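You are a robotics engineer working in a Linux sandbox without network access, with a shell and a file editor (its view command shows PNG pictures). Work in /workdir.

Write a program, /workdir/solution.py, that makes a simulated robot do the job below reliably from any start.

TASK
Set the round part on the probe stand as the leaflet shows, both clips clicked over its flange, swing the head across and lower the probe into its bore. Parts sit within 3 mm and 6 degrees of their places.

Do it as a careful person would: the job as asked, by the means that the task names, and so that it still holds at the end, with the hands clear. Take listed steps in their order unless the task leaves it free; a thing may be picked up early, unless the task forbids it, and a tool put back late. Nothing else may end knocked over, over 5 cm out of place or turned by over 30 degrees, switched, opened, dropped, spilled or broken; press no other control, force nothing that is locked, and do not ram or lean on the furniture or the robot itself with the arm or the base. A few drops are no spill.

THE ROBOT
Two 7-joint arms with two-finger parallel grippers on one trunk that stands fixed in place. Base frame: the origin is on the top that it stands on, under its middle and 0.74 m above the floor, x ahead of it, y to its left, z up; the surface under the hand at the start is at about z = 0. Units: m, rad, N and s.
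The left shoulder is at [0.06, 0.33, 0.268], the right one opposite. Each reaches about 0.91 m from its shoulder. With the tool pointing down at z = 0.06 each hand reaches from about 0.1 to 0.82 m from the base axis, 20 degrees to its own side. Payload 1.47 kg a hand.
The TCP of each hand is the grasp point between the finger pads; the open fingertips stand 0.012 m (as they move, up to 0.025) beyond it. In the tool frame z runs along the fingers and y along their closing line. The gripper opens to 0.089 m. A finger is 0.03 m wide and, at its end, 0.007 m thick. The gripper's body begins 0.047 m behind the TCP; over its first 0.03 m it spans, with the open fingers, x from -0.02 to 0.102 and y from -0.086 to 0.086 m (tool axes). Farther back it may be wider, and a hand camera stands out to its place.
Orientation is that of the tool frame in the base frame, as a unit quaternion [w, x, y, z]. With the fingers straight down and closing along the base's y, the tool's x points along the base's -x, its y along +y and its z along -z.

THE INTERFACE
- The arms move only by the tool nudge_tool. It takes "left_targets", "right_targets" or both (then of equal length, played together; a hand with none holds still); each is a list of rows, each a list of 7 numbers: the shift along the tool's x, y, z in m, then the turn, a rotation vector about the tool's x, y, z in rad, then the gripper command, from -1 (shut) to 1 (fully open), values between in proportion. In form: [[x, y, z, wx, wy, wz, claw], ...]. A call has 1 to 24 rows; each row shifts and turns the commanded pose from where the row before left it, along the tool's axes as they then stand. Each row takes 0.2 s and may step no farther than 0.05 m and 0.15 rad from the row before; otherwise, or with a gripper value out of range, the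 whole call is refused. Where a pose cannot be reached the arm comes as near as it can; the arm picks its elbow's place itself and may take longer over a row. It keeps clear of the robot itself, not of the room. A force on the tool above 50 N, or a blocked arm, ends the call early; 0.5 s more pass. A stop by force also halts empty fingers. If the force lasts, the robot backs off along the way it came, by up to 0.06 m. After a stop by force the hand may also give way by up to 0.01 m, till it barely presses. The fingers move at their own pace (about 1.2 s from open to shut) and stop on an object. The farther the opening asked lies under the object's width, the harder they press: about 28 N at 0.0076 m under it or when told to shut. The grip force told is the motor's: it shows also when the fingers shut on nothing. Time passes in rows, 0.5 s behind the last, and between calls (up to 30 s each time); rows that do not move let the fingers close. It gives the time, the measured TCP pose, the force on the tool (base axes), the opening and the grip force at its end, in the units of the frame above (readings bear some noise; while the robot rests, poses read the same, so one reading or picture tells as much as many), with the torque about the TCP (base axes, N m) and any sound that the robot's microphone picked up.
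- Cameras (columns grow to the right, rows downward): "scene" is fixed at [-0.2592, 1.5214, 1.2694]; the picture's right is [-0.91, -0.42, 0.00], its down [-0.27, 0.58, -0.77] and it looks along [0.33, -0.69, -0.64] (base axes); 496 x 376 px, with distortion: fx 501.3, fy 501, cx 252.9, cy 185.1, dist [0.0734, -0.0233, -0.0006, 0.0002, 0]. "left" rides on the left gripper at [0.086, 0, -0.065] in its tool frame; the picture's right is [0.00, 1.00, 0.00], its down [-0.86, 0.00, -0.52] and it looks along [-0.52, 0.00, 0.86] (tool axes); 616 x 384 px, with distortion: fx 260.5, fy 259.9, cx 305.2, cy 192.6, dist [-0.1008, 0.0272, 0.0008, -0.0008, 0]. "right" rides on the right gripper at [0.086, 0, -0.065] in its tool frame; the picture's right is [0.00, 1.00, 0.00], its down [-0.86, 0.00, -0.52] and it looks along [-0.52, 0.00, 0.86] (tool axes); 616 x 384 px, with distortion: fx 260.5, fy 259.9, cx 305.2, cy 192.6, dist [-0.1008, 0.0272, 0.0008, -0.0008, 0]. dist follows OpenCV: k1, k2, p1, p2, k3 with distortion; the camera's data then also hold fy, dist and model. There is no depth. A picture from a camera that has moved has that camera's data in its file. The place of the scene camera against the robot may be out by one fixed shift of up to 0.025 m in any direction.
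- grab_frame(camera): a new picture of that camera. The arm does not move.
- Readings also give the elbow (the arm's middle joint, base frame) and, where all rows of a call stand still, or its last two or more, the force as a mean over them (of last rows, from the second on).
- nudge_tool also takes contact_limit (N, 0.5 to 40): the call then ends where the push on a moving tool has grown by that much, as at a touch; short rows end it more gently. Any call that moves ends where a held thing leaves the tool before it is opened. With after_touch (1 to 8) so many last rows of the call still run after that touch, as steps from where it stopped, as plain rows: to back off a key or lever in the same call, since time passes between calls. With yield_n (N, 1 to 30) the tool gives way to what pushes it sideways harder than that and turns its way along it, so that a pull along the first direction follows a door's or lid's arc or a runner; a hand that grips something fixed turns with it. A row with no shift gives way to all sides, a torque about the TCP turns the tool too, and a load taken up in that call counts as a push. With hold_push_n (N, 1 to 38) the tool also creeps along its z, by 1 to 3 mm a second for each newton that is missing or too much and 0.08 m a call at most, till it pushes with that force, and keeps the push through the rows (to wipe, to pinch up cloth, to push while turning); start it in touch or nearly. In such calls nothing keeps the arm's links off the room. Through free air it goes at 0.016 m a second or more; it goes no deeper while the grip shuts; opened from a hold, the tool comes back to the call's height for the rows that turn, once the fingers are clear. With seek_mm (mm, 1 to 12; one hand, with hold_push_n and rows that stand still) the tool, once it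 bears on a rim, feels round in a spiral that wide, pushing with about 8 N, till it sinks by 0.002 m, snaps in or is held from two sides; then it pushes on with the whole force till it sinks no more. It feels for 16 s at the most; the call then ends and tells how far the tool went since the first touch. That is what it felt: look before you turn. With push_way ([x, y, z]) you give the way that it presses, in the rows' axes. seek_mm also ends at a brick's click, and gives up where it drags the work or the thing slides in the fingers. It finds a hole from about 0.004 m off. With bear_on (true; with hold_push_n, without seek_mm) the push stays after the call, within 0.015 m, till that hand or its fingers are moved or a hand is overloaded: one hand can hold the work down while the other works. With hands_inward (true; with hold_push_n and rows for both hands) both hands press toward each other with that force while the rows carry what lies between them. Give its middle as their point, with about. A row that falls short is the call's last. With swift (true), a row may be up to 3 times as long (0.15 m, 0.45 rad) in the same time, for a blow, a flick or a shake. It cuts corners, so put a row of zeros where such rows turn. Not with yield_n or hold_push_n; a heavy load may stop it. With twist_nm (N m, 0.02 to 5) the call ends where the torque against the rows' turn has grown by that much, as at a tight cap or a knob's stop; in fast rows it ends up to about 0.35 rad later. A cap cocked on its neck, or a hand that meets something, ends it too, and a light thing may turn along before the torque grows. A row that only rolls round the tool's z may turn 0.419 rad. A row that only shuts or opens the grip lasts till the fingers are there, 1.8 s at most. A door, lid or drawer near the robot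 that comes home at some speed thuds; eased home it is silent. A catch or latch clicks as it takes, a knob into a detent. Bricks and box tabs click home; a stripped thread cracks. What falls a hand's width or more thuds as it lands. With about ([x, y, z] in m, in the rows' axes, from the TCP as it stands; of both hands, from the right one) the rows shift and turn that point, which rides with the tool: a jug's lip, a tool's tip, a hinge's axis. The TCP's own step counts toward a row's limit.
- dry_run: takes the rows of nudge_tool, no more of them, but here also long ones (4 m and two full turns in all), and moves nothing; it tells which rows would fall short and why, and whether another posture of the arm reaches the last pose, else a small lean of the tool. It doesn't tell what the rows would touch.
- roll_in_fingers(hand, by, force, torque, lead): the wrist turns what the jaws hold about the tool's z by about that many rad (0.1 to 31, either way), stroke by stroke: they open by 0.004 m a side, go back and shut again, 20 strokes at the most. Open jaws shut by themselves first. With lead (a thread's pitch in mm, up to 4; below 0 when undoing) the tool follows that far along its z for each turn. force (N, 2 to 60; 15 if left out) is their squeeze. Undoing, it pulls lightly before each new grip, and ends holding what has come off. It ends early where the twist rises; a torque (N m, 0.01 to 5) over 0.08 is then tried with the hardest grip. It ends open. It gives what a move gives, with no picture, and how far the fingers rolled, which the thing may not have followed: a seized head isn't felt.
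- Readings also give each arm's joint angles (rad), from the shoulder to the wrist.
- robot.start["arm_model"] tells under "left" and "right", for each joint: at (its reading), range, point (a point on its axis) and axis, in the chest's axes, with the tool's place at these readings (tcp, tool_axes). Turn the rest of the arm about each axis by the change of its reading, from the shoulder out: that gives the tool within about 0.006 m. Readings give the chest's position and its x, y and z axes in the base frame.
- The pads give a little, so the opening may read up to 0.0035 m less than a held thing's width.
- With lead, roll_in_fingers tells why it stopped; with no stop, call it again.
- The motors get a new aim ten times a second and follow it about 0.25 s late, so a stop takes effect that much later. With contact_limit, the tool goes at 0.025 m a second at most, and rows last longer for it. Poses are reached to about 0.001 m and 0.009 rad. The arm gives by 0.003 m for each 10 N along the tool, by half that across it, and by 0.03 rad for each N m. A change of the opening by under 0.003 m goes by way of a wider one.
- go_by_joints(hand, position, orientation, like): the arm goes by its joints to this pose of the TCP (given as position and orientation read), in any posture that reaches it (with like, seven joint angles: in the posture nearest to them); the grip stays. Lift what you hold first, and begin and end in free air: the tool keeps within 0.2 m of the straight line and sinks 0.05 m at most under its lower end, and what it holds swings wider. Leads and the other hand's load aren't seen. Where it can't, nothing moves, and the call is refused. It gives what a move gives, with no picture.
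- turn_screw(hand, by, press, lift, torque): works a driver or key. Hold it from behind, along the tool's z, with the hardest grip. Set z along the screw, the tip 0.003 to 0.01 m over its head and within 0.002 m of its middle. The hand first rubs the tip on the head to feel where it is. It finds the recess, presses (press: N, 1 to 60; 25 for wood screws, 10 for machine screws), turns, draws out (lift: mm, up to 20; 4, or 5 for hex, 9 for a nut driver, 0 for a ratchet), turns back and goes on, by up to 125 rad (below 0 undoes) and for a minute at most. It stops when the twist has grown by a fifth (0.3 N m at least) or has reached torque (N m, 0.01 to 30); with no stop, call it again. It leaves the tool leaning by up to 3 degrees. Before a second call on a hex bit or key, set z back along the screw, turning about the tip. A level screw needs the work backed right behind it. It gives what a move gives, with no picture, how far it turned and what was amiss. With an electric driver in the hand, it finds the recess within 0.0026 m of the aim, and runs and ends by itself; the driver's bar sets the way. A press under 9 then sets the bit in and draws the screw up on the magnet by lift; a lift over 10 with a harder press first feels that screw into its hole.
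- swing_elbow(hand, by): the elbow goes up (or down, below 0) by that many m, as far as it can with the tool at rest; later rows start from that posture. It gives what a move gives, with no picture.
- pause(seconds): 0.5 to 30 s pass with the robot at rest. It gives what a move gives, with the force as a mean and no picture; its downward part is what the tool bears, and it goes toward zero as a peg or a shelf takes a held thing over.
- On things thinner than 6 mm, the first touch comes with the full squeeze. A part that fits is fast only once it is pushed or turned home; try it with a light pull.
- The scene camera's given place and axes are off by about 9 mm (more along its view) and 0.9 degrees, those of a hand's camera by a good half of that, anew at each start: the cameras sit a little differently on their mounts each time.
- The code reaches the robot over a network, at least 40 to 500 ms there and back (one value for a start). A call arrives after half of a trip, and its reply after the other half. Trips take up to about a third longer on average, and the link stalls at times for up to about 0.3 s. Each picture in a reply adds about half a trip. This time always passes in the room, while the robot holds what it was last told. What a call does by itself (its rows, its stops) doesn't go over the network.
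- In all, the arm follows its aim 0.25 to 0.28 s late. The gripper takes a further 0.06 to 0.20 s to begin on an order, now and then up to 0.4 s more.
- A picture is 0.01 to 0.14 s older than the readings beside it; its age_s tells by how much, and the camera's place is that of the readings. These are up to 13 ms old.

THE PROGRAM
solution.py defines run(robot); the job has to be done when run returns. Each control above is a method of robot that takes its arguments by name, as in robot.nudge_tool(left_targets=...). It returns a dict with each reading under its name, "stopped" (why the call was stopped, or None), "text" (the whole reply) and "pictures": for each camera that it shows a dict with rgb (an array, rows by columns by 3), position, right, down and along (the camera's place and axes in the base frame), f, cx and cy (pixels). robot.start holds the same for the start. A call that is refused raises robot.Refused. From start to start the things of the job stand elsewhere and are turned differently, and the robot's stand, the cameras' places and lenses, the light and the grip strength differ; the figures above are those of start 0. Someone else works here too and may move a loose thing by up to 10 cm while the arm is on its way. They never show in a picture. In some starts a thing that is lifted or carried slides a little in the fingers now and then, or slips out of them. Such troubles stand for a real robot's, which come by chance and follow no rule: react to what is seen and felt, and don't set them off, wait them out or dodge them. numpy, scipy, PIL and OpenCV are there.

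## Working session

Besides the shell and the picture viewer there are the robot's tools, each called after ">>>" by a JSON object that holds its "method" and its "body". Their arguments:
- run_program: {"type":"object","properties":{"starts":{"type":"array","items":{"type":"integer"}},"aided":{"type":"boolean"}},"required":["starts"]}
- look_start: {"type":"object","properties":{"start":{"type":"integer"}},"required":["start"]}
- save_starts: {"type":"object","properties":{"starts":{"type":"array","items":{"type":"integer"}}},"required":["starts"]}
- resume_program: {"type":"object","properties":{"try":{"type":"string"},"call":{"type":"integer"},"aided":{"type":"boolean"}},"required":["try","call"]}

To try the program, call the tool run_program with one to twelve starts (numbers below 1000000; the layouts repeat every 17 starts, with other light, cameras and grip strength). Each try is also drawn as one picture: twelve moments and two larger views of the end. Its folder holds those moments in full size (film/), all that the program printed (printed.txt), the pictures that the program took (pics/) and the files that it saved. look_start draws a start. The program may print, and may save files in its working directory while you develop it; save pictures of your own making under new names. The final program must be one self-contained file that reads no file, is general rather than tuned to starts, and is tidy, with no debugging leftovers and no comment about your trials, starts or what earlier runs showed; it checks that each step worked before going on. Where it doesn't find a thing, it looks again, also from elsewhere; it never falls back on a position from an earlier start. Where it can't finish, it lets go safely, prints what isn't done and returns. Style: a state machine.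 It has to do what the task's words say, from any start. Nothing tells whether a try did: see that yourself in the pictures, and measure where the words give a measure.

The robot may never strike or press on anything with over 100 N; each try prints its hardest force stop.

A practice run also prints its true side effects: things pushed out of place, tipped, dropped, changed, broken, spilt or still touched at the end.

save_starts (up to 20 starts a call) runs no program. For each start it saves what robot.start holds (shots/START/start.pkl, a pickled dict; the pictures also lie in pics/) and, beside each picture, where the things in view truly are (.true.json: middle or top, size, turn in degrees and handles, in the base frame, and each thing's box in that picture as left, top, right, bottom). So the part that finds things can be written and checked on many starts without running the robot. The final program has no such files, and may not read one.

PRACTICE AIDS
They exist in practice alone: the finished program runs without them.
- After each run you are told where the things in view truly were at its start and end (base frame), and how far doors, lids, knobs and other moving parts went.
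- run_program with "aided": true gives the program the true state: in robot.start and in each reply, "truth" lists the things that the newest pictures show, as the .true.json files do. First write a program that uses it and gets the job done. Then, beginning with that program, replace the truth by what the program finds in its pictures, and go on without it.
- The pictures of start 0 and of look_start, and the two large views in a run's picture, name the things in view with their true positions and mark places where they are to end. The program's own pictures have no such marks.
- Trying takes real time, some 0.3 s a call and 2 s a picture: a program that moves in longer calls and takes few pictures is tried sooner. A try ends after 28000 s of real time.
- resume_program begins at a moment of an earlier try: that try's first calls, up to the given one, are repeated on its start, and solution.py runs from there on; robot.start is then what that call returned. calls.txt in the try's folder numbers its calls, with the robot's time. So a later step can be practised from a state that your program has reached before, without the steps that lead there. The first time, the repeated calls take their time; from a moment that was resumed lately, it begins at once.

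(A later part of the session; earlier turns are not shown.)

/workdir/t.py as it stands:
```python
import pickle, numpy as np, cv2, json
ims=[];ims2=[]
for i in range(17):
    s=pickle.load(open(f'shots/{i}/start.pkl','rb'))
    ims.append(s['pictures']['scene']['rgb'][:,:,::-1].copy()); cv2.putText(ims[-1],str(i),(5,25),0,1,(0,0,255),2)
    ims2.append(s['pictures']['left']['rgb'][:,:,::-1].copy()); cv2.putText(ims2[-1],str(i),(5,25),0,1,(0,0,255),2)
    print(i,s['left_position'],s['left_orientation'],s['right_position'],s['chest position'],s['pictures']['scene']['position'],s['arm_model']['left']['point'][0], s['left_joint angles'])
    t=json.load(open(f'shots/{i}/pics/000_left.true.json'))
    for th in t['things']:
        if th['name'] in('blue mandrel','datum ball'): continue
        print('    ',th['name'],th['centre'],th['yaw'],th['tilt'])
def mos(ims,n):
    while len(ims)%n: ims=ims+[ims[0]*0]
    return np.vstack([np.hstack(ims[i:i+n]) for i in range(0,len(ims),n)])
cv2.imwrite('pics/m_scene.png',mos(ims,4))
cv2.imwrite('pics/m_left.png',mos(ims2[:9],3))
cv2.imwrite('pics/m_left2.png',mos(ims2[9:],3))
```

```bash
cd /workdir; sed -i "s/        print('    ',th\['name'\].*/        print('    ',*[th.get(k) for k in ('name','centre','yaw','tilt')]) if 'yaw' in th and th['name'] in ('glass insert','round part','centring pin','stage clip') else (print('    ',th) if 'yaw' not in th else None)/" t.py; python3 t.py; cat shots/*/pics/*.true.json | grep -o '"name": "[^"]*"' | sort | uniq -c
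```

```text
0 [0.0683, 0.7305, 0.3597] [0.0, 0.0, 1.0, 0.0] [0.5496, -0.3302, 0.2163] [-0.0001, 0.0, 0.268] [-0.2592  1.5214  1.2694] [0.06, 0.33, 0.0] [-1.52, -0.258, -0.024, 1.932, -0.007, 1.468, 1.597]
     glass insert [0.332, 0.675, 0.007] 53.0 0
     round part [0.126, 0.548, 0.012] -125.0 0
     centring pin [0.351, 0.215, 0.019] -169.0 0
     centring pin [0.081, 0.405, 0.019] -157.0 0
     centring pin [0.16, 0.37, 0.006] -149.0 90
     stage clip [0.198, 0.33, 0.007] -29.0 87
     stage clip [0.348, 0.356, 0.007] -23.0 87
1 [0.3681, 0.5247, 0.3598] [0.0, 0.0, 1.0, 0.0] [0.4624, 0.016, 0.2554] [-0.0001, 0.0001, 0.2682] [-0.0752 -0.2674  0.7077] [0.06, 0.33, 0.0] [-0.853, -0.391, 0.229, 2.037, 0.087, 1.487, 2.492]
     glass insert [0.248, 0.472, 0.007] -74.0 0
     round part [0.412, 0.451, 0.012] 124.0 0
     centring pin [0.135, 0.239, 0.019] 46.0 0
     centring pin [0.434, 0.239, 0.019] -155.0 0
     centring pin [0.364, 0.024, 0.019] -148.0 0
     stage clip [0.167, 0.078, 0.007] 103.0 87
     stage clip [0.134, 0.111, 0.007] -176.0 87
     {'name': 'small probe head', 'centre': [0.37, 0.4, 0.2], 'handles': [[0.386, 0.44, 0.246]], 'moves': 'slides', 'axis': [0.0, 0.0, -1.0], 'now': 0.0, 'shut_open': [0.0, 0.05], 'box': [21, 67, 247, 202]}
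     {'name': 'swivel column', 'centre': [0.386, 0.318, 0.118], 'moves': 'turns', 'axis': [0.0, 0.0, 1.0], 'pivot': [0.386, 0.318, 0.03], 'now': 0.0, 'shut_open': [0.0, 90.0], 'box': [24, 96, 163, 196]}
2 [0.1865, 0.7098, 0.3379] [-0.001, 0.0, 1.0, 0.001] [0.4627, 0.01, 0.2996] [0.0001, 0.0, 0.268] [-0.2018 -0.3353  1.1248] [0.06, 0.33, 0.0] [-1.189, -0.267, -0.052, 2.002, -0.016, 1.405, 1.906]
     glass insert [0.136, 0.204, 0.007] -99.0 0
     round part [0.36, 0.503, 0.012] 99.0 0
     centring pin [0.169, 0.31, 0.019] 12.0 0
     centring pin [0.387, 0.225, 0.019] -104.0 0
     centring pin [0.365, 0.064, 0.019] -96.0 0
     stage clip [0.172, 0.401, 0.007] 133.0 87
     stage clip [0.401, 0.148, 0.007] -169.0 87
3 [0.0679, 0.7306, 0.2909] [0.0, 0.0, 1.0, 0.0] [0.39, 0.0367, 0.3315] [-0.0, -0.0002, 0.2679] [0.0817 0.9567 0.7732] [0.06, 0.33, 0.0] [-1.583, -0.264, 0.03, 2.133, 0.009, 1.272, 1.585]
     glass insert [0.204, 0.534, 0.007] -24.0 0
     round part [0.109, 0.432, 0.012] -171.0 0
     centring pin [0.175, 0.312, 0.019] -8.0 0
     centring pin [0.386, 0.234, 0.019] -78.0 0
     centring pin [0.312, 0.126, 0.019] -60.0 0
     stage clip [0.175, 0.244, 0.007] 59.0 87
4 [0.068, 0.7301, 0.3599] [0.0, 0.0, 1.0, 0.0] [0.462, 0.0261, 0.3389] [-0.0001, -0.0001, 0.268] [-0.2093  1.3321  1.4688] [0.06, 0.33, 0.0] [-1.524, -0.258, -0.023, 1.932, -0.005, 1.47, 1.597]
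     glass insert [0.092, 0.66, 0.007] 59.0 0
     round part [0.118, 0.519, 0.012] -26.0 0
     centring pin [0.285, 0.243, 0.019] 30.0 0
     centring pin [0.232, 0.607, 0.019] -133.0 0
     centring pin [0.343, 0.246, 0.019] 81.0 0
     stage clip [0.166, 0.419, 0.007] 115.0 87
     stage clip [0.408, 0.371, 0.007] -109.0 87
5 [0.186, 0.7099, 0.2551] [0.0, 0.0, 1.0, 0.0] [0.4565, 0.0767, 0.2657] [0.0002, -0.0001, 0.2681] [-0.0183 -0.1637  0.8533] [0.06, 0.33, 0.0] [-1.281, -0.248, 0.03, 2.222, 0.007, 1.168, 1.885]
     glass insert [0.112, 0.231, 0.007] 2.0 0
     round part [0.357, 0.496, 0.012] -131.0 0
     centring pin [0.417, 0.164, 0.019] -115.0 0
     centring pin [0.163, 0.271, 0.019] 70.0 0
     centring pin [0.097, 0.116, 0.019] -163.0 0
     stage clip [0.361, 0.089, 0.007] -101.0 87
     stage clip [0.162, 0.159, 0.007] 26.0 87
6 [0.3727, 0.5306, 0.3597] [0.0, 0.0, 1.0, 0.0] [0.5497, -0.33, 0.2161] [0.0001, -0.0001, 0.268] [-0.179  -0.5147  0.7765] [0.06, 0.33, 0.0] [-0.632, -0.356, 0.049, 2.018, 0.017, 1.48, 2.553]
     glass insert [0.172, 0.484, 0.007] 33.0 0
     round part [0.354, 0.5, 0.012] 59.0 0
     centring pin [0.28, 0.265, 0.019] -64.0 0
     centring pin [0.314, 0.045, 0.019] 74.0 0
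     centring pin [0.38, 0.193, 0.019] -103.0 0
     stage clip [0.067, 0.25, 0.01] -113.0 51
     stage clip [0.393, 0.267, 0.007] 23.0 87
     {'name': 'small probe head', 'centre': [0.37, 0.45, 0.2], 'handles': [[0.386, 0.49, 0.246]], 'moves': 'slides', 'axis': [0.0, 0.0, -1.0], 'now': 0.0, 'shut_open': [0.0, 0.05], 'box': [70, 64, 291, 200]}
     {'name': 'swivel column', 'centre': [0.386, 0.368, 0.118], 'moves': 'turns', 'axis': [0.0, 0.0, 1.0], 'pivot': [0.386, 0.368, 0.03], 'now': 0.0, 'shut_open': [0.0, 90.0], 'box': [74, 86, 217, 194]}
7 [0.0682, 0.7305, 0.2941] [0.0, 0.0, 1.0, 0.0] [0.3856, 0.0685, 0.3206] [0.0001, -0.0001, 0.2679] [-0.5785  1.0754  1.4007] [0.06, 0.33, 0.0] [-1.517, -0.264, -0.03, 2.124, -0.009, 1.281, 1.599]
     glass insert [0.11, 0.639, 0.007] 137.0 0
     round part [0.358, 0.684, 0.012] -108.0 0
     centring pin [0.147, 0.54, 0.019] -163.0 0
     centring pin [0.259, 0.383, 0.019] -41.0 0
     centring pin [0.189, 0.395, 0.019] -2.0 0
     stage clip [0.075, 0.556, 0.007] 39.0 87
     stage clip [0.274, 0.266, 0.007] -178.0 87
8 [0.068, 0.7305, 0.3599] [0.0, 0.0, 1.0, 0.0] [0.4615, 0.0353, 0.2695] [0.0, 0.0001, 0.268] [-0.343   1.3454  0.8081] [0.06, 0.33, 0.0] [-1.518, -0.258, -0.026, 1.932, -0.007, 1.468, 1.599]
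     glass insert [0.379, 0.482, 0.007] 31.0 0
     round part [0.168, 0.769, 0.012] -67.0 0
     centring pin [0.238, 0.523, 0.012] -69.0 60
     centring pin [0.309, 0.311, 0.019] 180.0 0
     centring pin [0.272, 0.348, 0.006] 166.0 90
     stage clip [0.244, 0.33, 0.007] -178.0 87
     stage clip [0.154, 0.651, 0.007] -67.0 87
     {'name': 'small probe head', 'centre': [0.37, 0.7, 0.2], 'handles': [[0.386, 0.74, 0.246]], 'moves': 'slides', 'axis': [0.0, 0.0, -1.0], 'now': 0.0, 'shut_open': [0.0, 0.05], 'box': [204, 283, 326, 382]}
9 [0.0682, 0.7304, 0.3602] [0.0, 0.0, 1.0, 0.0] [0.4618, 0.0303, 0.3076] [0.0002, 0.0, 0.2679] [-0.1132  1.1281  0.4326] [0.06, 0.33, 0.0] [-1.518, -0.258, -0.026, 1.93, -0.007, 1.47, 1.599]
     glass insert [0.332, 0.699, 0.007] 154.0 0
     round part [0.118, 0.499, 0.012] 167.0 0
     centring pin [0.24, 0.425, 0.019] 40.0 0
     centring pin [0.193, 0.333, 0.019] -72.0 0
     centring pin [0.389, 0.38, 0.019] 106.0 0
     stage clip [0.403, 0.42, 0.007] 63.0 87
     stage clip [0.197, 0.257, 0.007] -84.0 87
10 [0.0682, 0.7303, 0.326] [0.0, 0.0, 1.0, 0.0] [0.4567, 0.0753, 0.2498] [-0.0, -0.0002, 0.268] [0.1005 0.4395 1.0014] [0.06, 0.33, 0.0] [-1.513, -0.267, -0.031, 2.037, -0.009, 1.372, 1.599]
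     glass insert [0.318, 0.694, 0.007] -121.0 0
     round part [0.152, 0.658, 0.012] 5.0 0
     centring pin [0.252, 0.266, 0.006] -8.0 90
     centring pin [0.146, 0.481, 0.019] 25.0 0
     centring pin [0.32, 0.235, 0.019] 79.0 0
     stage clip [0.373, 0.256, 0.007] 52.0 87
     stage clip [0.205, 0.387, 0.007] 177.0 87
11 [0.0681, 0.7305, 0.296] [0.0, 0.0, 1.0, 0.0] [0.3872, 0.0593, 0.2986] [-0.0, 0.0001, 0.2681] [-0.0831  1.3527  0.8267] [0.06, 0.33, 0.0] [-1.515, -0.265, -0.031, 2.119, -0.009, 1.286, 1.599]
     glass insert [0.147, 0.66, 0.007] 18.0 0
     round part [0.346, 0.694, 0.012] 96.0 0
     centring pin [0.381, 0.381, 0.019] 86.0 0
     centring pin [0.173, 0.583, 0.019] -131.0 0
     centring pin [0.124, 0.575, 0.019] -129.0 0
     stage clip [0.247, 0.618, 0.007] 30.0 87
     stage clip [0.232, 0.192, 0.007] 66.0 87
12 [0.0683, 0.7305, 0.2542] [0.0, 0.0, 1.0, 0.0] [0.3853, 0.0699, 0.3547] [0.0002, -0.0, 0.2682] [-0.0862 -0.2255  0.6212] [0.06, 0.33, 0.0] [-1.55, -0.248, 0.0, 2.224, 0.0, 1.166, 1.592]
     glass insert [0.219, 0.529, 0.007] 157.0 0
     round part [0.077, 0.488, 0.012] -31.0 0
     centring pin [0.237, 0.14, 0.019] 132.0 0
     centring pin [0.141, 0.211, 0.019] -44.0 0
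     centring pin [0.477, 0.352, 0.019] 106.0 0
     stage clip [0.145, 0.457, 0.01] -26.0 51
     stage clip [0.187, 0.274, 0.007] -176.0 87
13 [0.0683, 0.7304, 0.3037] [0.0, 0.0, 1.0, 0.0] [0.4591, 0.0594, 0.2666] [-0.0, -0.0003, 0.2681] [-0.3257  1.5146  1.1656] [0.06, 0.33, 0.0] [-1.513, -0.267, -0.031, 2.1, -0.009, 1.309, 1.599]
     glass insert [0.348, 0.656, 0.007] 74.0 0
     round part [0.406, 0.361, 0.012] 32.0 0
     centring pin [0.205, 0.207, 0.006] 5.0 90
     centring pin [0.197, 0.25, 0.006] 163.0 90
     centring pin [0.16, 0.486, 0.019] 88.0 0
     stage clip [0.325, 0.248, 0.007] 110.0 87
     stage clip [0.24, 0.615, 0.007] 47.0 87
14 [0.0683, 0.7306, 0.2904] [0.0, 0.0, 1.0, 0.0] [0.4618, 0.026, 0.2987] [0.0002, 0.0001, 0.268] [-0.7044 -0.5719  1.1315] [0.06, 0.33, 0.0] [-1.541, -0.264, -0.007, 2.135, -0.002, 1.271, 1.593]
     glass insert [0.2, 0.463, 0.007] 4.0 0
     round part [0.389, 0.182, 0.012] 174.0 0
     centring pin [0.259, 0.228, 0.019] -23.0 0
     centring pin [0.096, 0.436, 0.019] -71.0 0
     centring pin [0.214, 0.001, 0.019] 47.0 0
     stage clip [0.148, 0.231, 0.007] -82.0 87
     stage clip [0.376, 0.107, 0.007] -74.0 87
15 [0.0683, 0.7306, 0.3455] [0.0, 0.0, 1.0, 0.0] [0.3875, 0.0563, 0.3013] [-0.0001, 0.0001, 0.268] [-0.2362  1.6738  0.9683] [0.06, 0.33, 0.0] [-1.531, -0.264, -0.017, 1.977, -0.005, 1.428, 1.595]
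     glass insert [0.219, 0.657, 0.007] -125.0 0
     round part [0.389, 0.646, 0.012] -152.0 0
     centring pin [0.188, 0.336, 0.019] 114.0 0
     centring pin [0.144, 0.461, 0.019] -27.0 0
     centring pin [0.442, 0.219, 0.019] -34.0 0
     stage clip [0.148, 0.593, 0.016] 46.0 87
     stage clip [0.356, 0.317, 0.007] 79.0 87
16 [0.0682, 0.7305, 0.2721] [0.0, 0.0, 1.0, 0.0] [0.388, 0.0525, 0.3279] [-0.0001, -0.0001, 0.2678] [-0.7146 -0.7035  1.003 ] [0.06, 0.33, 0.0] [-1.532, -0.257, -0.016, 2.18, -0.003, 1.218, 1.595]
     glass insert [0.117, 0.551, 0.007] 21.0 0
     round part [0.089, 0.443, 0.012] -172.0 0
     centring pin [0.057, 0.227, 0.019] 154.0 0
     centring pin [0.157, 0.272, 0.019] -171.0 0
     centring pin [0.295, 0.153, 0.019] 86.0 0
     stage clip [0.397, 0.31, 0.007] -157.0 87
     stage clip [0.242, 0.132, 0.007] -110.0 87
      6 "name": "black thumb nut"
     15 "name": "blue bezel"
    159 "name": "blue mandrel"
     45 "name": "carrying knob"
    153 "name": "centring pin"
     30 "name": "clear window ring"
     96 "name": "datum ball"
     51 "name": "glass insert"
      9 "name": "inspection pallet"
      3 "name": "lamp housing"
     51 "name": "leaflet"
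     27 "name": "mandrel holder"
      3 "name": "pin holder"
     51 "name": "round part"
      9 "name": "small probe head"
     99 "name": "stage clip"
      6 "name": "swivel column"
```

View /workdir/pics/m_scene.png

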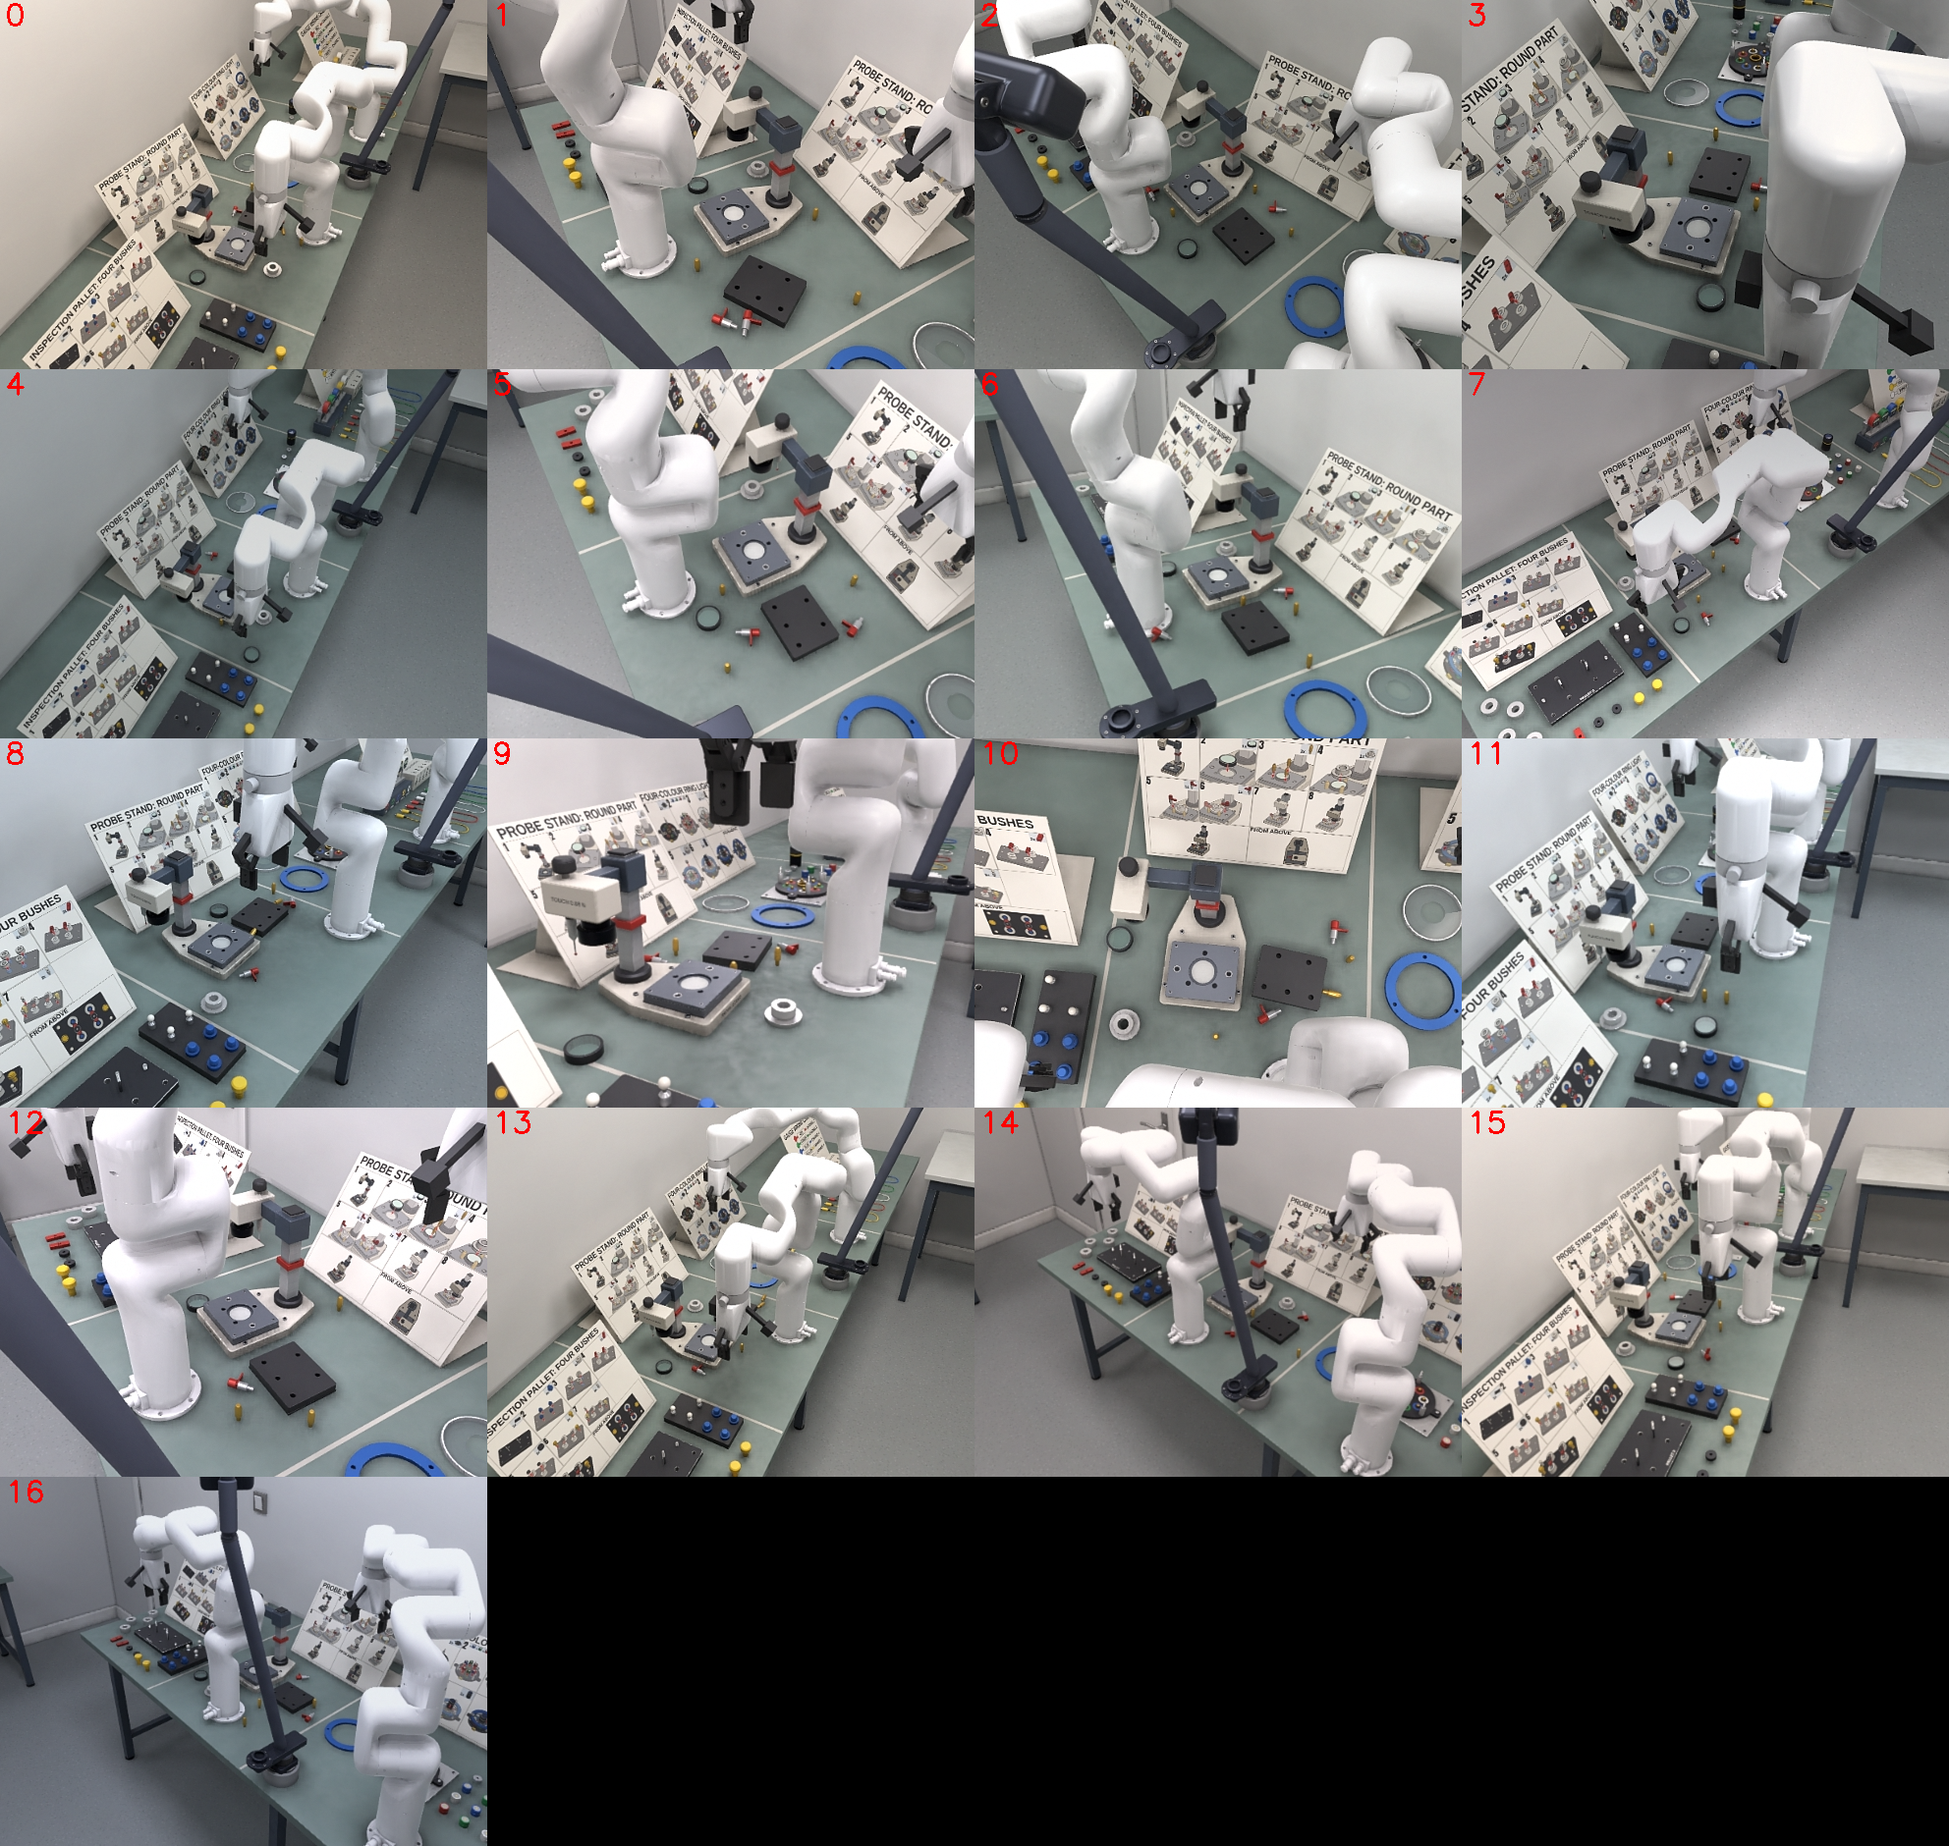

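View /workdir/pics/m_left.png

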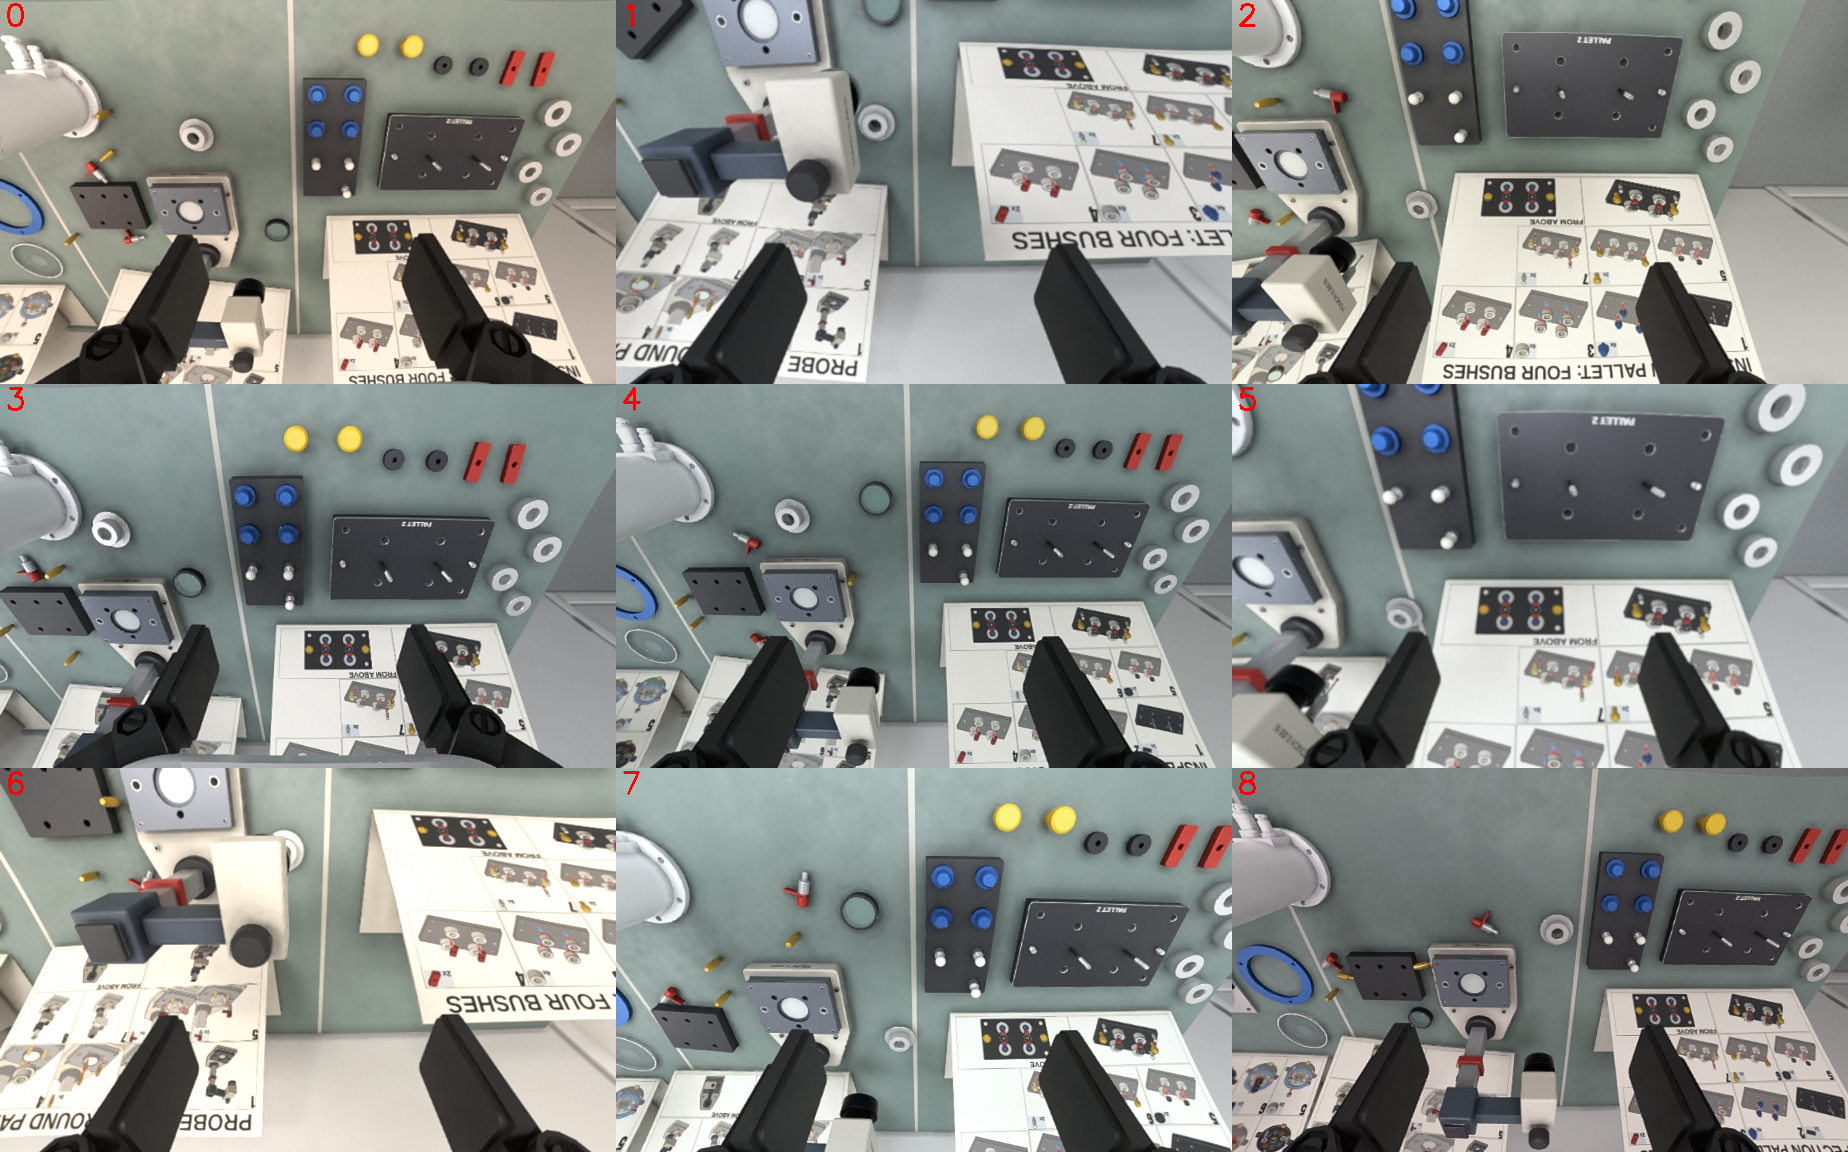

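View /workdir/pics/m_left2.png

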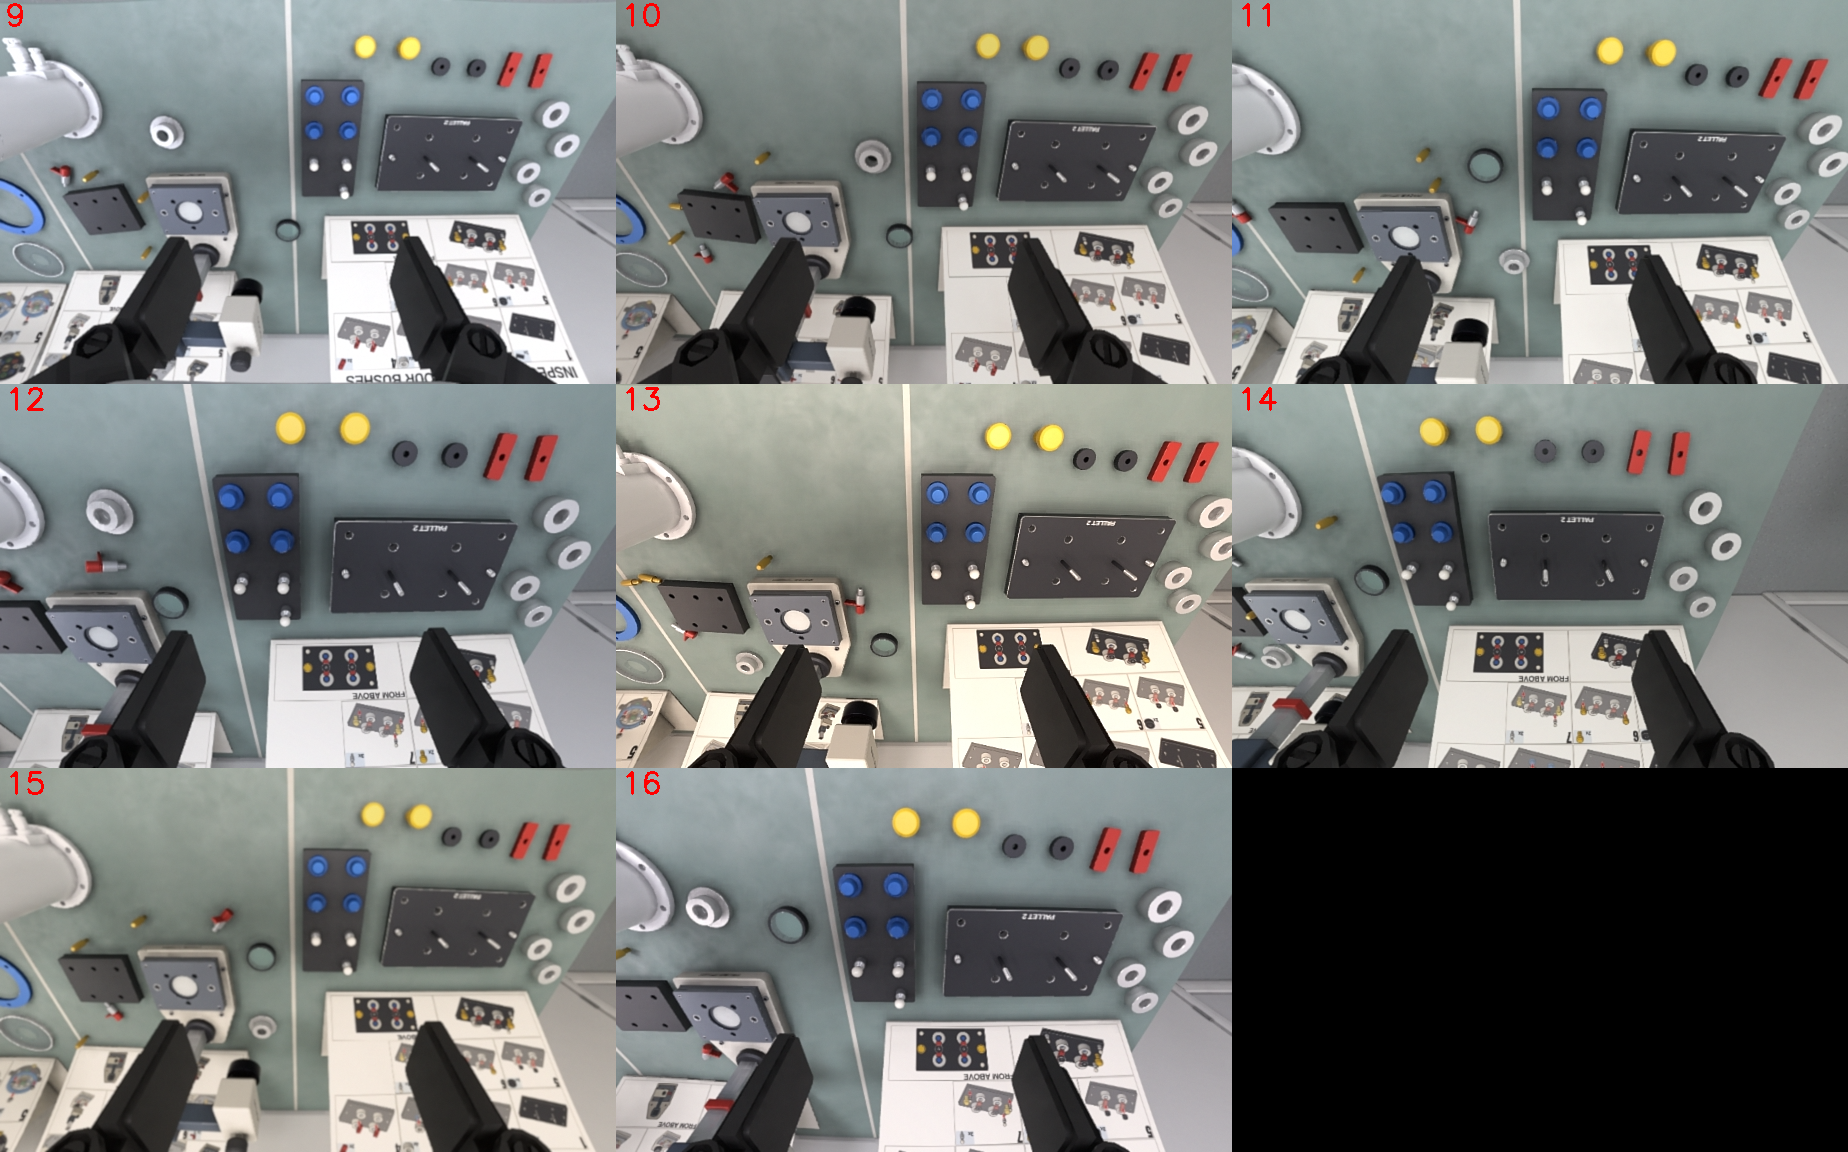

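```bash
cd /workdir; mkdir -p dev; cat > dev/lib0.py <<'E'
import numpy as np, cv2, time, pickle, json
from scipy.spatial.transform import Rotation as Rot
def q2R(q): return Rot.from_quat([q[1],q[2],q[3],q[0]]).as_matrix()
def R2q(R):
    q=Rot.from_matrix(R).as_quat(); return [float(q[3]),float(q[0]),float(q[1]),float(q[2])]
def Rz(a): return Rot.from_rotvec([0,0,a]).as_matrix()
def Ry(a): return Rot.from_rotvec([0,a,0]).as_matrix()
def Rx(a): return Rot.from_rotvec([a,0,0]).as_matrix()
DOWN=np.diag([-1.,1,-1])
D=np.radians
class Arm:
    def __init__(s,robot,side):
        s.r=robot; s.side=side; s.last=robot.start; s.claw=1.0; s.sync()
    def sync(s):
        s.p,s.R=s.meas()
    def meas(s):
        return np.array(s.last[s.side+'_position'],float),q2R(s.last[s.side+'_orientation'])
    def rows(s,p,R,claw=None,step=0.04,turn=0.13,p0=None,R0=None):
        if claw is not None: s.claw=claw
        p0=s.p if p0 is None else p0; R0=s.R if R0 is None else R0
        p=np.array(p,float); rv=Rot.from_matrix(R0.T@R).as_rotvec()
        n=max(1,int(np.ceil(max(np.linalg.norm(p-p0)/step,np.linalg.norm(rv)/turn))))
        out=[];Rc=R0
        for i in range(n):
            out.append([*map(float,Rc.T@(p-p0)/n),*map(float,rv/n),float(s.claw)])
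            Rc=Rc@Rot.from_rotvec(rv/n).as_matrix()
        return out
    def go(s,p,R=None,claw=None,step=0.04,turn=0.13,verbose=False,**kw):
        R=s.R if R is None else R
        rows=s.rows(p,R,claw,step,turn)
        for i in range(0,len(rows),24):
            s.last=s.r.nudge_tool(**{s.side+'_targets':rows[i:i+24]},**kw)
            if verbose: print(s.last['text'])
            if s.last['stopped']:
                print('STOP',s.last['stopped']); s.sync(); return s.last
        s.p=np.array(p,float); s.R=R
        m,Rm=s.meas(); print('go',np.round(p,4),'err mm',np.round((m-s.p)*1e3,1),'deg',np.round(np.degrees(Rot.from_matrix(Rm@R.T).as_rotvec()),2),'t',s.last['t'])
        return s.last
    def pic(s,name):
        r=s.r.grab_frame(camera=s.side); p=r['pictures'][s.side]
        pickle.dump(dict(pic=p,p=s.meas()[0],R=s.meas()[1],truth=r.get('truth')),open(name+'.pkl','wb'))
        cv2.imwrite(name+'.png',p['rgb'][:,:,::-1]); return r
E
cat dev/lib0.py > solution.py; cat >> solution.py <<'E'
def run(robot):
    a=Arm(robot,'left')
    print(json.dumps(robot.start.get('truth')))
    r=a.go([0.3,0.5,0.40],DOWN,verbose=True)
    print({k:type(v) for k,v in r.items()}, r['pictures'].keys())
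    r=a.pic('top'); print(r['text'], r.keys()); print(json.dumps(r.get('truth')))
    R=Ry(D(-23))@DOWN
    a.go([0.55,0.5,0.36],R); a.pic('l_all')
    for i,y in enumerate([0.62,0.52,0.42,0.32]):
        a.go([0.62,y,0.28],R); a.pic(f'l0{i}')
    for i,y in enumerate([0.32,0.42,0.52,0.62]):
        a.go([0.56,y,0.20],R); a.pic(f'l1{i}')
    for i,y in enumerate([0.55,0.4]):
        a.go([0.54,y,0.12],Ry(D(-5))@DOWN); a.pic(f'l2{i}')
E
```

```text
(no output)
```

>>> {"method": "run_program", "body": {"starts": [0], "aided": true}}

```text
start 0: the program ran to its end; ended at 28 s after 24 calls; force stops 6, the hardest at 72 N; side effects: probing leaflet is still touched; picture: runs/002_start0/film.png
truly, at the start (base frame, m): glass insert middle [0.332, 0.675, 0.007], turned 53.0 degrees; round part middle [0.126, 0.548, 0.012], turned -125.0 degrees; centring pin middle [0.351, 0.215, 0.019], turned -169.0 degrees; centring pin middle [0.081, 0.405, 0.019], turned -157.0 degrees; centring pin middle [0.16, 0.37, 0.006], turned -149.0 degrees; stage clip middle [0.198, 0.33, 0.007], turned -29.0 degrees; stage clip middle [0.348, 0.356, 0.007], turned -23.0 degrees; leaflet middle [0.623, -0.115, 0.133], turned -90.0 degrees; blue mandrel middle [0.058, 0.75, 0.025], turned 90.0 degrees; blue mandrel middle [0.112, 0.75, 0.025], turned 90.0 degrees; blue mandrel middle [0.058, 0.804, 0.025], turned 90.0 degrees; datum ball middle [0.166, 0.75, 0.031], turned 90.0 degrees; blue mandrel middle [0.112, 0.804, 0.025], turned 90.0 degrees; datum ball middle [0.166, 0.804, 0.031], turned 90.0 degrees; carrying knob middle [-0.01, 0.818, 0.02], turned 90.0 degrees; mandrel holder middle [0.139, 0.777, 0.01], turned -90.0 degrees
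truly, at the end (base frame, m): glass insert middle [0.332, 0.675, 0.007], turned 53.0 degrees; round part middle [0.126, 0.548, 0.012], turned -125.0 degrees; centring pin middle [0.351, 0.215, 0.019], turned -169.0 degrees; centring pin middle [0.081, 0.405, 0.019], turned -157.0 degrees; centring pin middle [0.16, 0.37, 0.006], turned -149.0 degrees; stage clip middle [0.198, 0.33, 0.007], turned -29.0 degrees; stage clip middle [0.348, 0.356, 0.007], turned -23.0 degrees; leaflet middle [0.589, 0.664, 0.133], turned -109.0 degrees; small probe head middle [0.37, 0.6, 0.2], slid to 0.0 (shut 0.0, open 0.05); swivel column middle [0.386, 0.518, 0.118], turned to 0.0 degrees (shut 0.0, open 90.0); leaflet middle [0.623, -0.115, 0.133], turned -90.0 degrees; lamp housing middle [0.291, -0.115, 0.037], turned -90.0 degrees; pin holder middle [0.269, 0.34, 0.01], turned -90.0 degrees
truly, parts that move: small probe head slides from 0 (shut) to 50 (open) mm: 0 at the start, 0 to 0 on the way, 0 at the end; swivel column turns from 0 (shut) to 90 (open) degrees: 0 at the start, 0 to 0 on the way, 0 at the end
, "size": [0.016, 0.035, 0.048], "yaw": -29.0, "tilt": 87, "foot_top_z": [-0.003, 0.017]}, {"name": "stage clip", "centre": [0.348, 0.356, 0.007], "size": [0.016, 0.035, 0.048], "yaw": -23.0, "tilt": 87, "foot_top_z": [-0.003, 0.017]}, {"name": "small probe head", "centre": [0.37, 0.6, 0.2], "handles": [[0.386, 0.64, 0.246]], "moves": "slides", "axis": [0.0, 0.0, -1.0], "now": 0.0, "shut_open": [0.0, 0.05]}, {"name": "leaflet", "centre": [0.623, -0.115, 0.133], "size": [0.42, 0.193, 0.265], "yaw": -90.0, "tilt": 0, "foot_top_z": [0.0, 0.265]}, {"name": "swivel column", "centre": [0.386, 0.518, 0.118], "moves": "turns", "axis": [0.0, 0.0, 1.0], "pivot": [0.386, 0.518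, 0.03], "now": 0.0, "shut_open": [0.0, 90.0]}, {"name": "lamp housing", "centre": [0.291, -0.115, 0.037], "size": [0.192, 0.159, 0.057], "yaw": -90.0, "tilt": 0, "foot_top_z": [0.008, 0.065]}, {"name": "pin holder", "centre": [0.269, 0.34, 0.01], "size": [0.13, 0.104, 0.02], "yaw": -90.0, "tilt": 0, "foot_top_z": [0.0, 0.02]}, {"name": "leaflet", "centre": [0.586, 0.473, 0.133], "size": [0.42, 0.193, 0.265], "yaw": -99.0, "tilt": 0, "foot_top_z": [0.0, 0.265]}]
go [0.55 0.5  0.36] err mm [ 0.1 -1.1  0.6] deg [-0.09  0.27 -0.14] t 5.5
go [0.62 0.62 0.28] err mm [-1.2  1.4  2.6] deg [ 0.05  0.04 -0.22] t 8.0
go [0.62 0.52 0.28] err mm [-1.   1.   1.5] deg [ 0.14  0.04 -0.09] t 9.9
go [0.62 0.42 0.28] err mm [ 0.5  0.3 -0.8] deg [ 0.25  0.16 -0.07] t 12.0
go [0.62 0.32 0.28] err mm [0.  2.2 1. ] deg [-0.02  0.16  0.11] t 14.3
STOP stopped in row 3 (left hand): the force on the tool passed its limit at 71 N (the readings are from after the stop); the commanded pose is now the measured one
STOP stopped in row 4 (left hand): the force on the tool passed its limit at 56 N (the readings are from after the stop); the commanded pose is now the measured one
STOP stopped in row 5 (left hand): the force on the tool passed its limit at 72 N (the readings are from after the stop); the commanded pose is now the measured one
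STOP stopped in row 4 (left hand): the force on the tool passed its limit at 60 N (the readings are from after the stop); the commanded pose is now the measured one
STOP stopped in row 3 (left hand): the force on the tool passed its limit at 54 N (the readings are from after the stop); the commanded pose is now the measured one
STOP stopped in row 3 (left hand): the force on the tool passed its limit at 52 N (the readings are from after the stop); the commanded pose is now the measured one
```

```bash
cd /workdir; ls runs/002_start0 runs/002_start0/*/ | head -120 | tr '\n' ' '; cut -c1-700 runs/002_start0/printed.txt | head -40; cat runs/002_start0/calls.txt | head
```

```text
runs/002_start0: calls.txt film film.png l00.pkl l00.png l01.pkl l01.png l02.pkl l02.png l03.pkl l03.png l10.pkl l10.png l11.pkl l11.png l12.pkl l12.png l13.pkl l13.png l20.pkl l20.png l21.pkl l21.png l_all.pkl l_all.png pics printed.txt solution.py top.pkl top.png  runs/002_start0/film/: 00_0s.png 01_0s.png 02_6s.png 03_6s.png 04_12s.png 05_12s.png 06_18s.png 07_18s.png 08_25s.png 09_25s.png 10_28s.png 11_28s.png  runs/002_start0/pics/: 000_left.json 000_left.png 000_right.json 000_right.png 000_scene.json 000_scene.png 002_left.json 002_left.png 005_left.json 005_left.png 007_left.json 007_left.png 009_left.json 009_left.png 012_left.json 012_left.png 014_left.json 014_left.png 016_left.json 016_left.png 019_left.json 019_left.png 021_left.json 021_left.png 023_left.json 023_left.png 026_left.json 026_left.png 028_left.json 028_left.png [{"name": "glass insert", "centre": [0.332, 0.675, 0.007], "size": [0.052, 0.052, 0.014], "yaw": 53.0, "tilt": 0, "foot_top_z": [0.0, 0.014]}, {"name": "round part", "centre": [0.126, 0.548, 0.012], "size": [0.058, 0.058, 0.024], "yaw": -125.0, "tilt": 0, "foot_top_z":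 [0.0, 0.024]}, {"name": "centring pin", "centre": [0.351, 0.215, 0.019], "size": [0.012, 0.012, 0.037], "yaw": -169.0, "tilt": 0, "foot_top_z": [0.0, 0.037]}, {"name": "centring pin", "centre": [0.081, 0.405, 0.019], "size": [0.012, 0.012, 0.037], "yaw": -157.0, "tilt": 0, "foot_top_z": [0.0, 0.037]}, {"name": "centring pin", "centre": [0.16, 0.37, 0.006], "size": [0.012, 0.012, 0.037], "yaw": -149.0, "tilt": 90, "foot_top_z":
t: 2.7
left_position: [0.2986, 0.499, 0.4003]
left_orientation: [-0.001, 0.0, 1.0, 0.001]
left_contact_force: [-0.3, -0.4, -0.1]
left_torque: [0.01, 0.0, 0.01]
left_finger_gap: 0.0888
left_gripper_force: 0.1
left_joint angles: [-1.307, -0.675, 0.419, 2.063, 0.258, 1.705, 2.204]
left_elbow: [0.0438, 0.1833, 0.5264]
right_position: [0.5496, -0.3303, 0.2163]
right_orientation: [0.001, 0.001, 1.0, 0.0]
right_contact_force: [0.1, -0.7, -0.5]
right_torque: [-0.03, 0.0, 0.02]
right_finger_gap: 0.0889
right_gripper_force: 0.1
right_joint angles: [1.829, -0.689, -1.539, 1.937, -0.721, 1.309, -2.62]
right_elbow: [0.1575, -0.4963, 0.4936]
left joints allow a turn about the tool's z of: [6.283, -2.094]
chest position: [-0.0001, 0.0, 0.268]
chest axes: [[1.0, -0.0001, 0.0], [0.0001, 1.0, 0.0], [0.0, 0.0, 1.0]]
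go [0.3 0.5 0.4] err mm [-1.4 -1.   0.3] deg [0.11 0.11 0.  ] t 2.7
{'stopped': <class 'NoneType'>, 'text': <class 'str'>, 't': <class 'float'>, 'left_position': <class 'list'>, 'left_orientation': <class 'list'>, 'left_contact_force': <class 'list'>, 'left_torque': <class 'list'>, 'left_finger_gap': <class 'float'>, 'left_gripper_force': <class 'float'>, 'left_joint angles': <class 'list'>, 'left_elbow': <class 'list'>, 'right_position': <class 'list'>, 'right_orientation': <class 'list'>, 'right_contact_force': <class 'list'>, 'right_torque': <class 'list'>, 'right_finger_gap': <class 'float'>, 'right_gripper_force': <class 'float'>, 'right_joint angles': <class 'list'>, 'right_elbow': <class 'list'>, "left joints allow a turn about the tool's z of": <clas
taken dict_keys(['stopped', 'text', 'taken', 'truth', 'pictures'])
[{"name": "glass insert", "centre": [0.332, 0.675, 0.007], "size": [0.052, 0.052, 0.014], "yaw": 53.0, "tilt": 0, "foot_top_z": [0.0, 0.014]}, {"name": "round part", "centre": [0.126, 0.548, 0.012], "size": [0.058, 0.058, 0.024], "yaw": -125.0, "tilt": 0, "foot_top_z": [0.0, 0.024]}, {"name": "centring pin", "centre": [0.351, 0.215, 0.019], "size": [0.012, 0.012, 0.037], "yaw": -169.0, "tilt": 0, "foot_top_z": [0.0, 0.037]}, {"name": "centring pin", "centre": [0.081, 0.405, 0.019], "size": [0.012, 0.012, 0.037], "yaw": -157.0, "tilt": 0, "foot_top_z": [0.0, 0.037]}, {"name": "centring pin", "centre": [0.16, 0.37, 0.006], "size": [0.012, 0.012, 0.037], "yaw": -149.0, "tilt": 90, "foot_top_z":
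go [0.55 0.5  0.36] err mm [ 0.1 -1.1  0.6] deg [-0.09  0.27 -0.14] t 5.5
go [0.62 0.62 0.28] err mm [-1.2  1.4  2.6] deg [ 0.05  0.04 -0.22] t 8.0
go [0.62 0.52 0.28] err mm [-1.   1.   1.5] deg [ 0.14  0.04 -0.09] t 9.9
go [0.62 0.42 0.28] err mm [ 0.5  0.3 -0.8] deg [ 0.25  0.16 -0.07] t 12.0
go [0.62 0.32 0.28] err mm [0.  2.2 1. ] deg [-0.02  0.16  0.11] t 14.3
STOP stopped in row 3 (left hand): the force on the tool passed its limit at 71 N (the readings are from after the stop); the commanded pose is now the measured one
STOP stopped in row 4 (left hand): the force on the tool passed its limit at 56 N (the readings are from after the stop); the commanded pose is now the measured one
STOP stopped in row 5 (left hand): the force on the tool passed its limit at 72 N (the readings are from after the stop); the commanded pose is now the measured one
STOP stopped in row 4 (left hand): the force on the tool passed its limit at 60 N (the readings are from after the stop); the commanded pose is now the measured one
STOP stopped in row 3 (left hand): the force on the tool passed its limit at 54 N (the readings are from after the stop); the commanded pose is now the measured one
STOP stopped in row 3 (left hand): the force on the tool passed its limit at 52 N (the readings are from after the stop); the commanded pose is now the measured one
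1 2.7 s nudge_tool
2 3.0 s grab_frame
3 5.5 s nudge_tool
4 5.9 s grab_frame
5 8.0 s nudge_tool
6 8.3 s grab_frame
7 9.9 s nudge_tool
8 10.3 s grab_frame
9 12.0 s nudge_tool
10 12.3 s grab_frame
```

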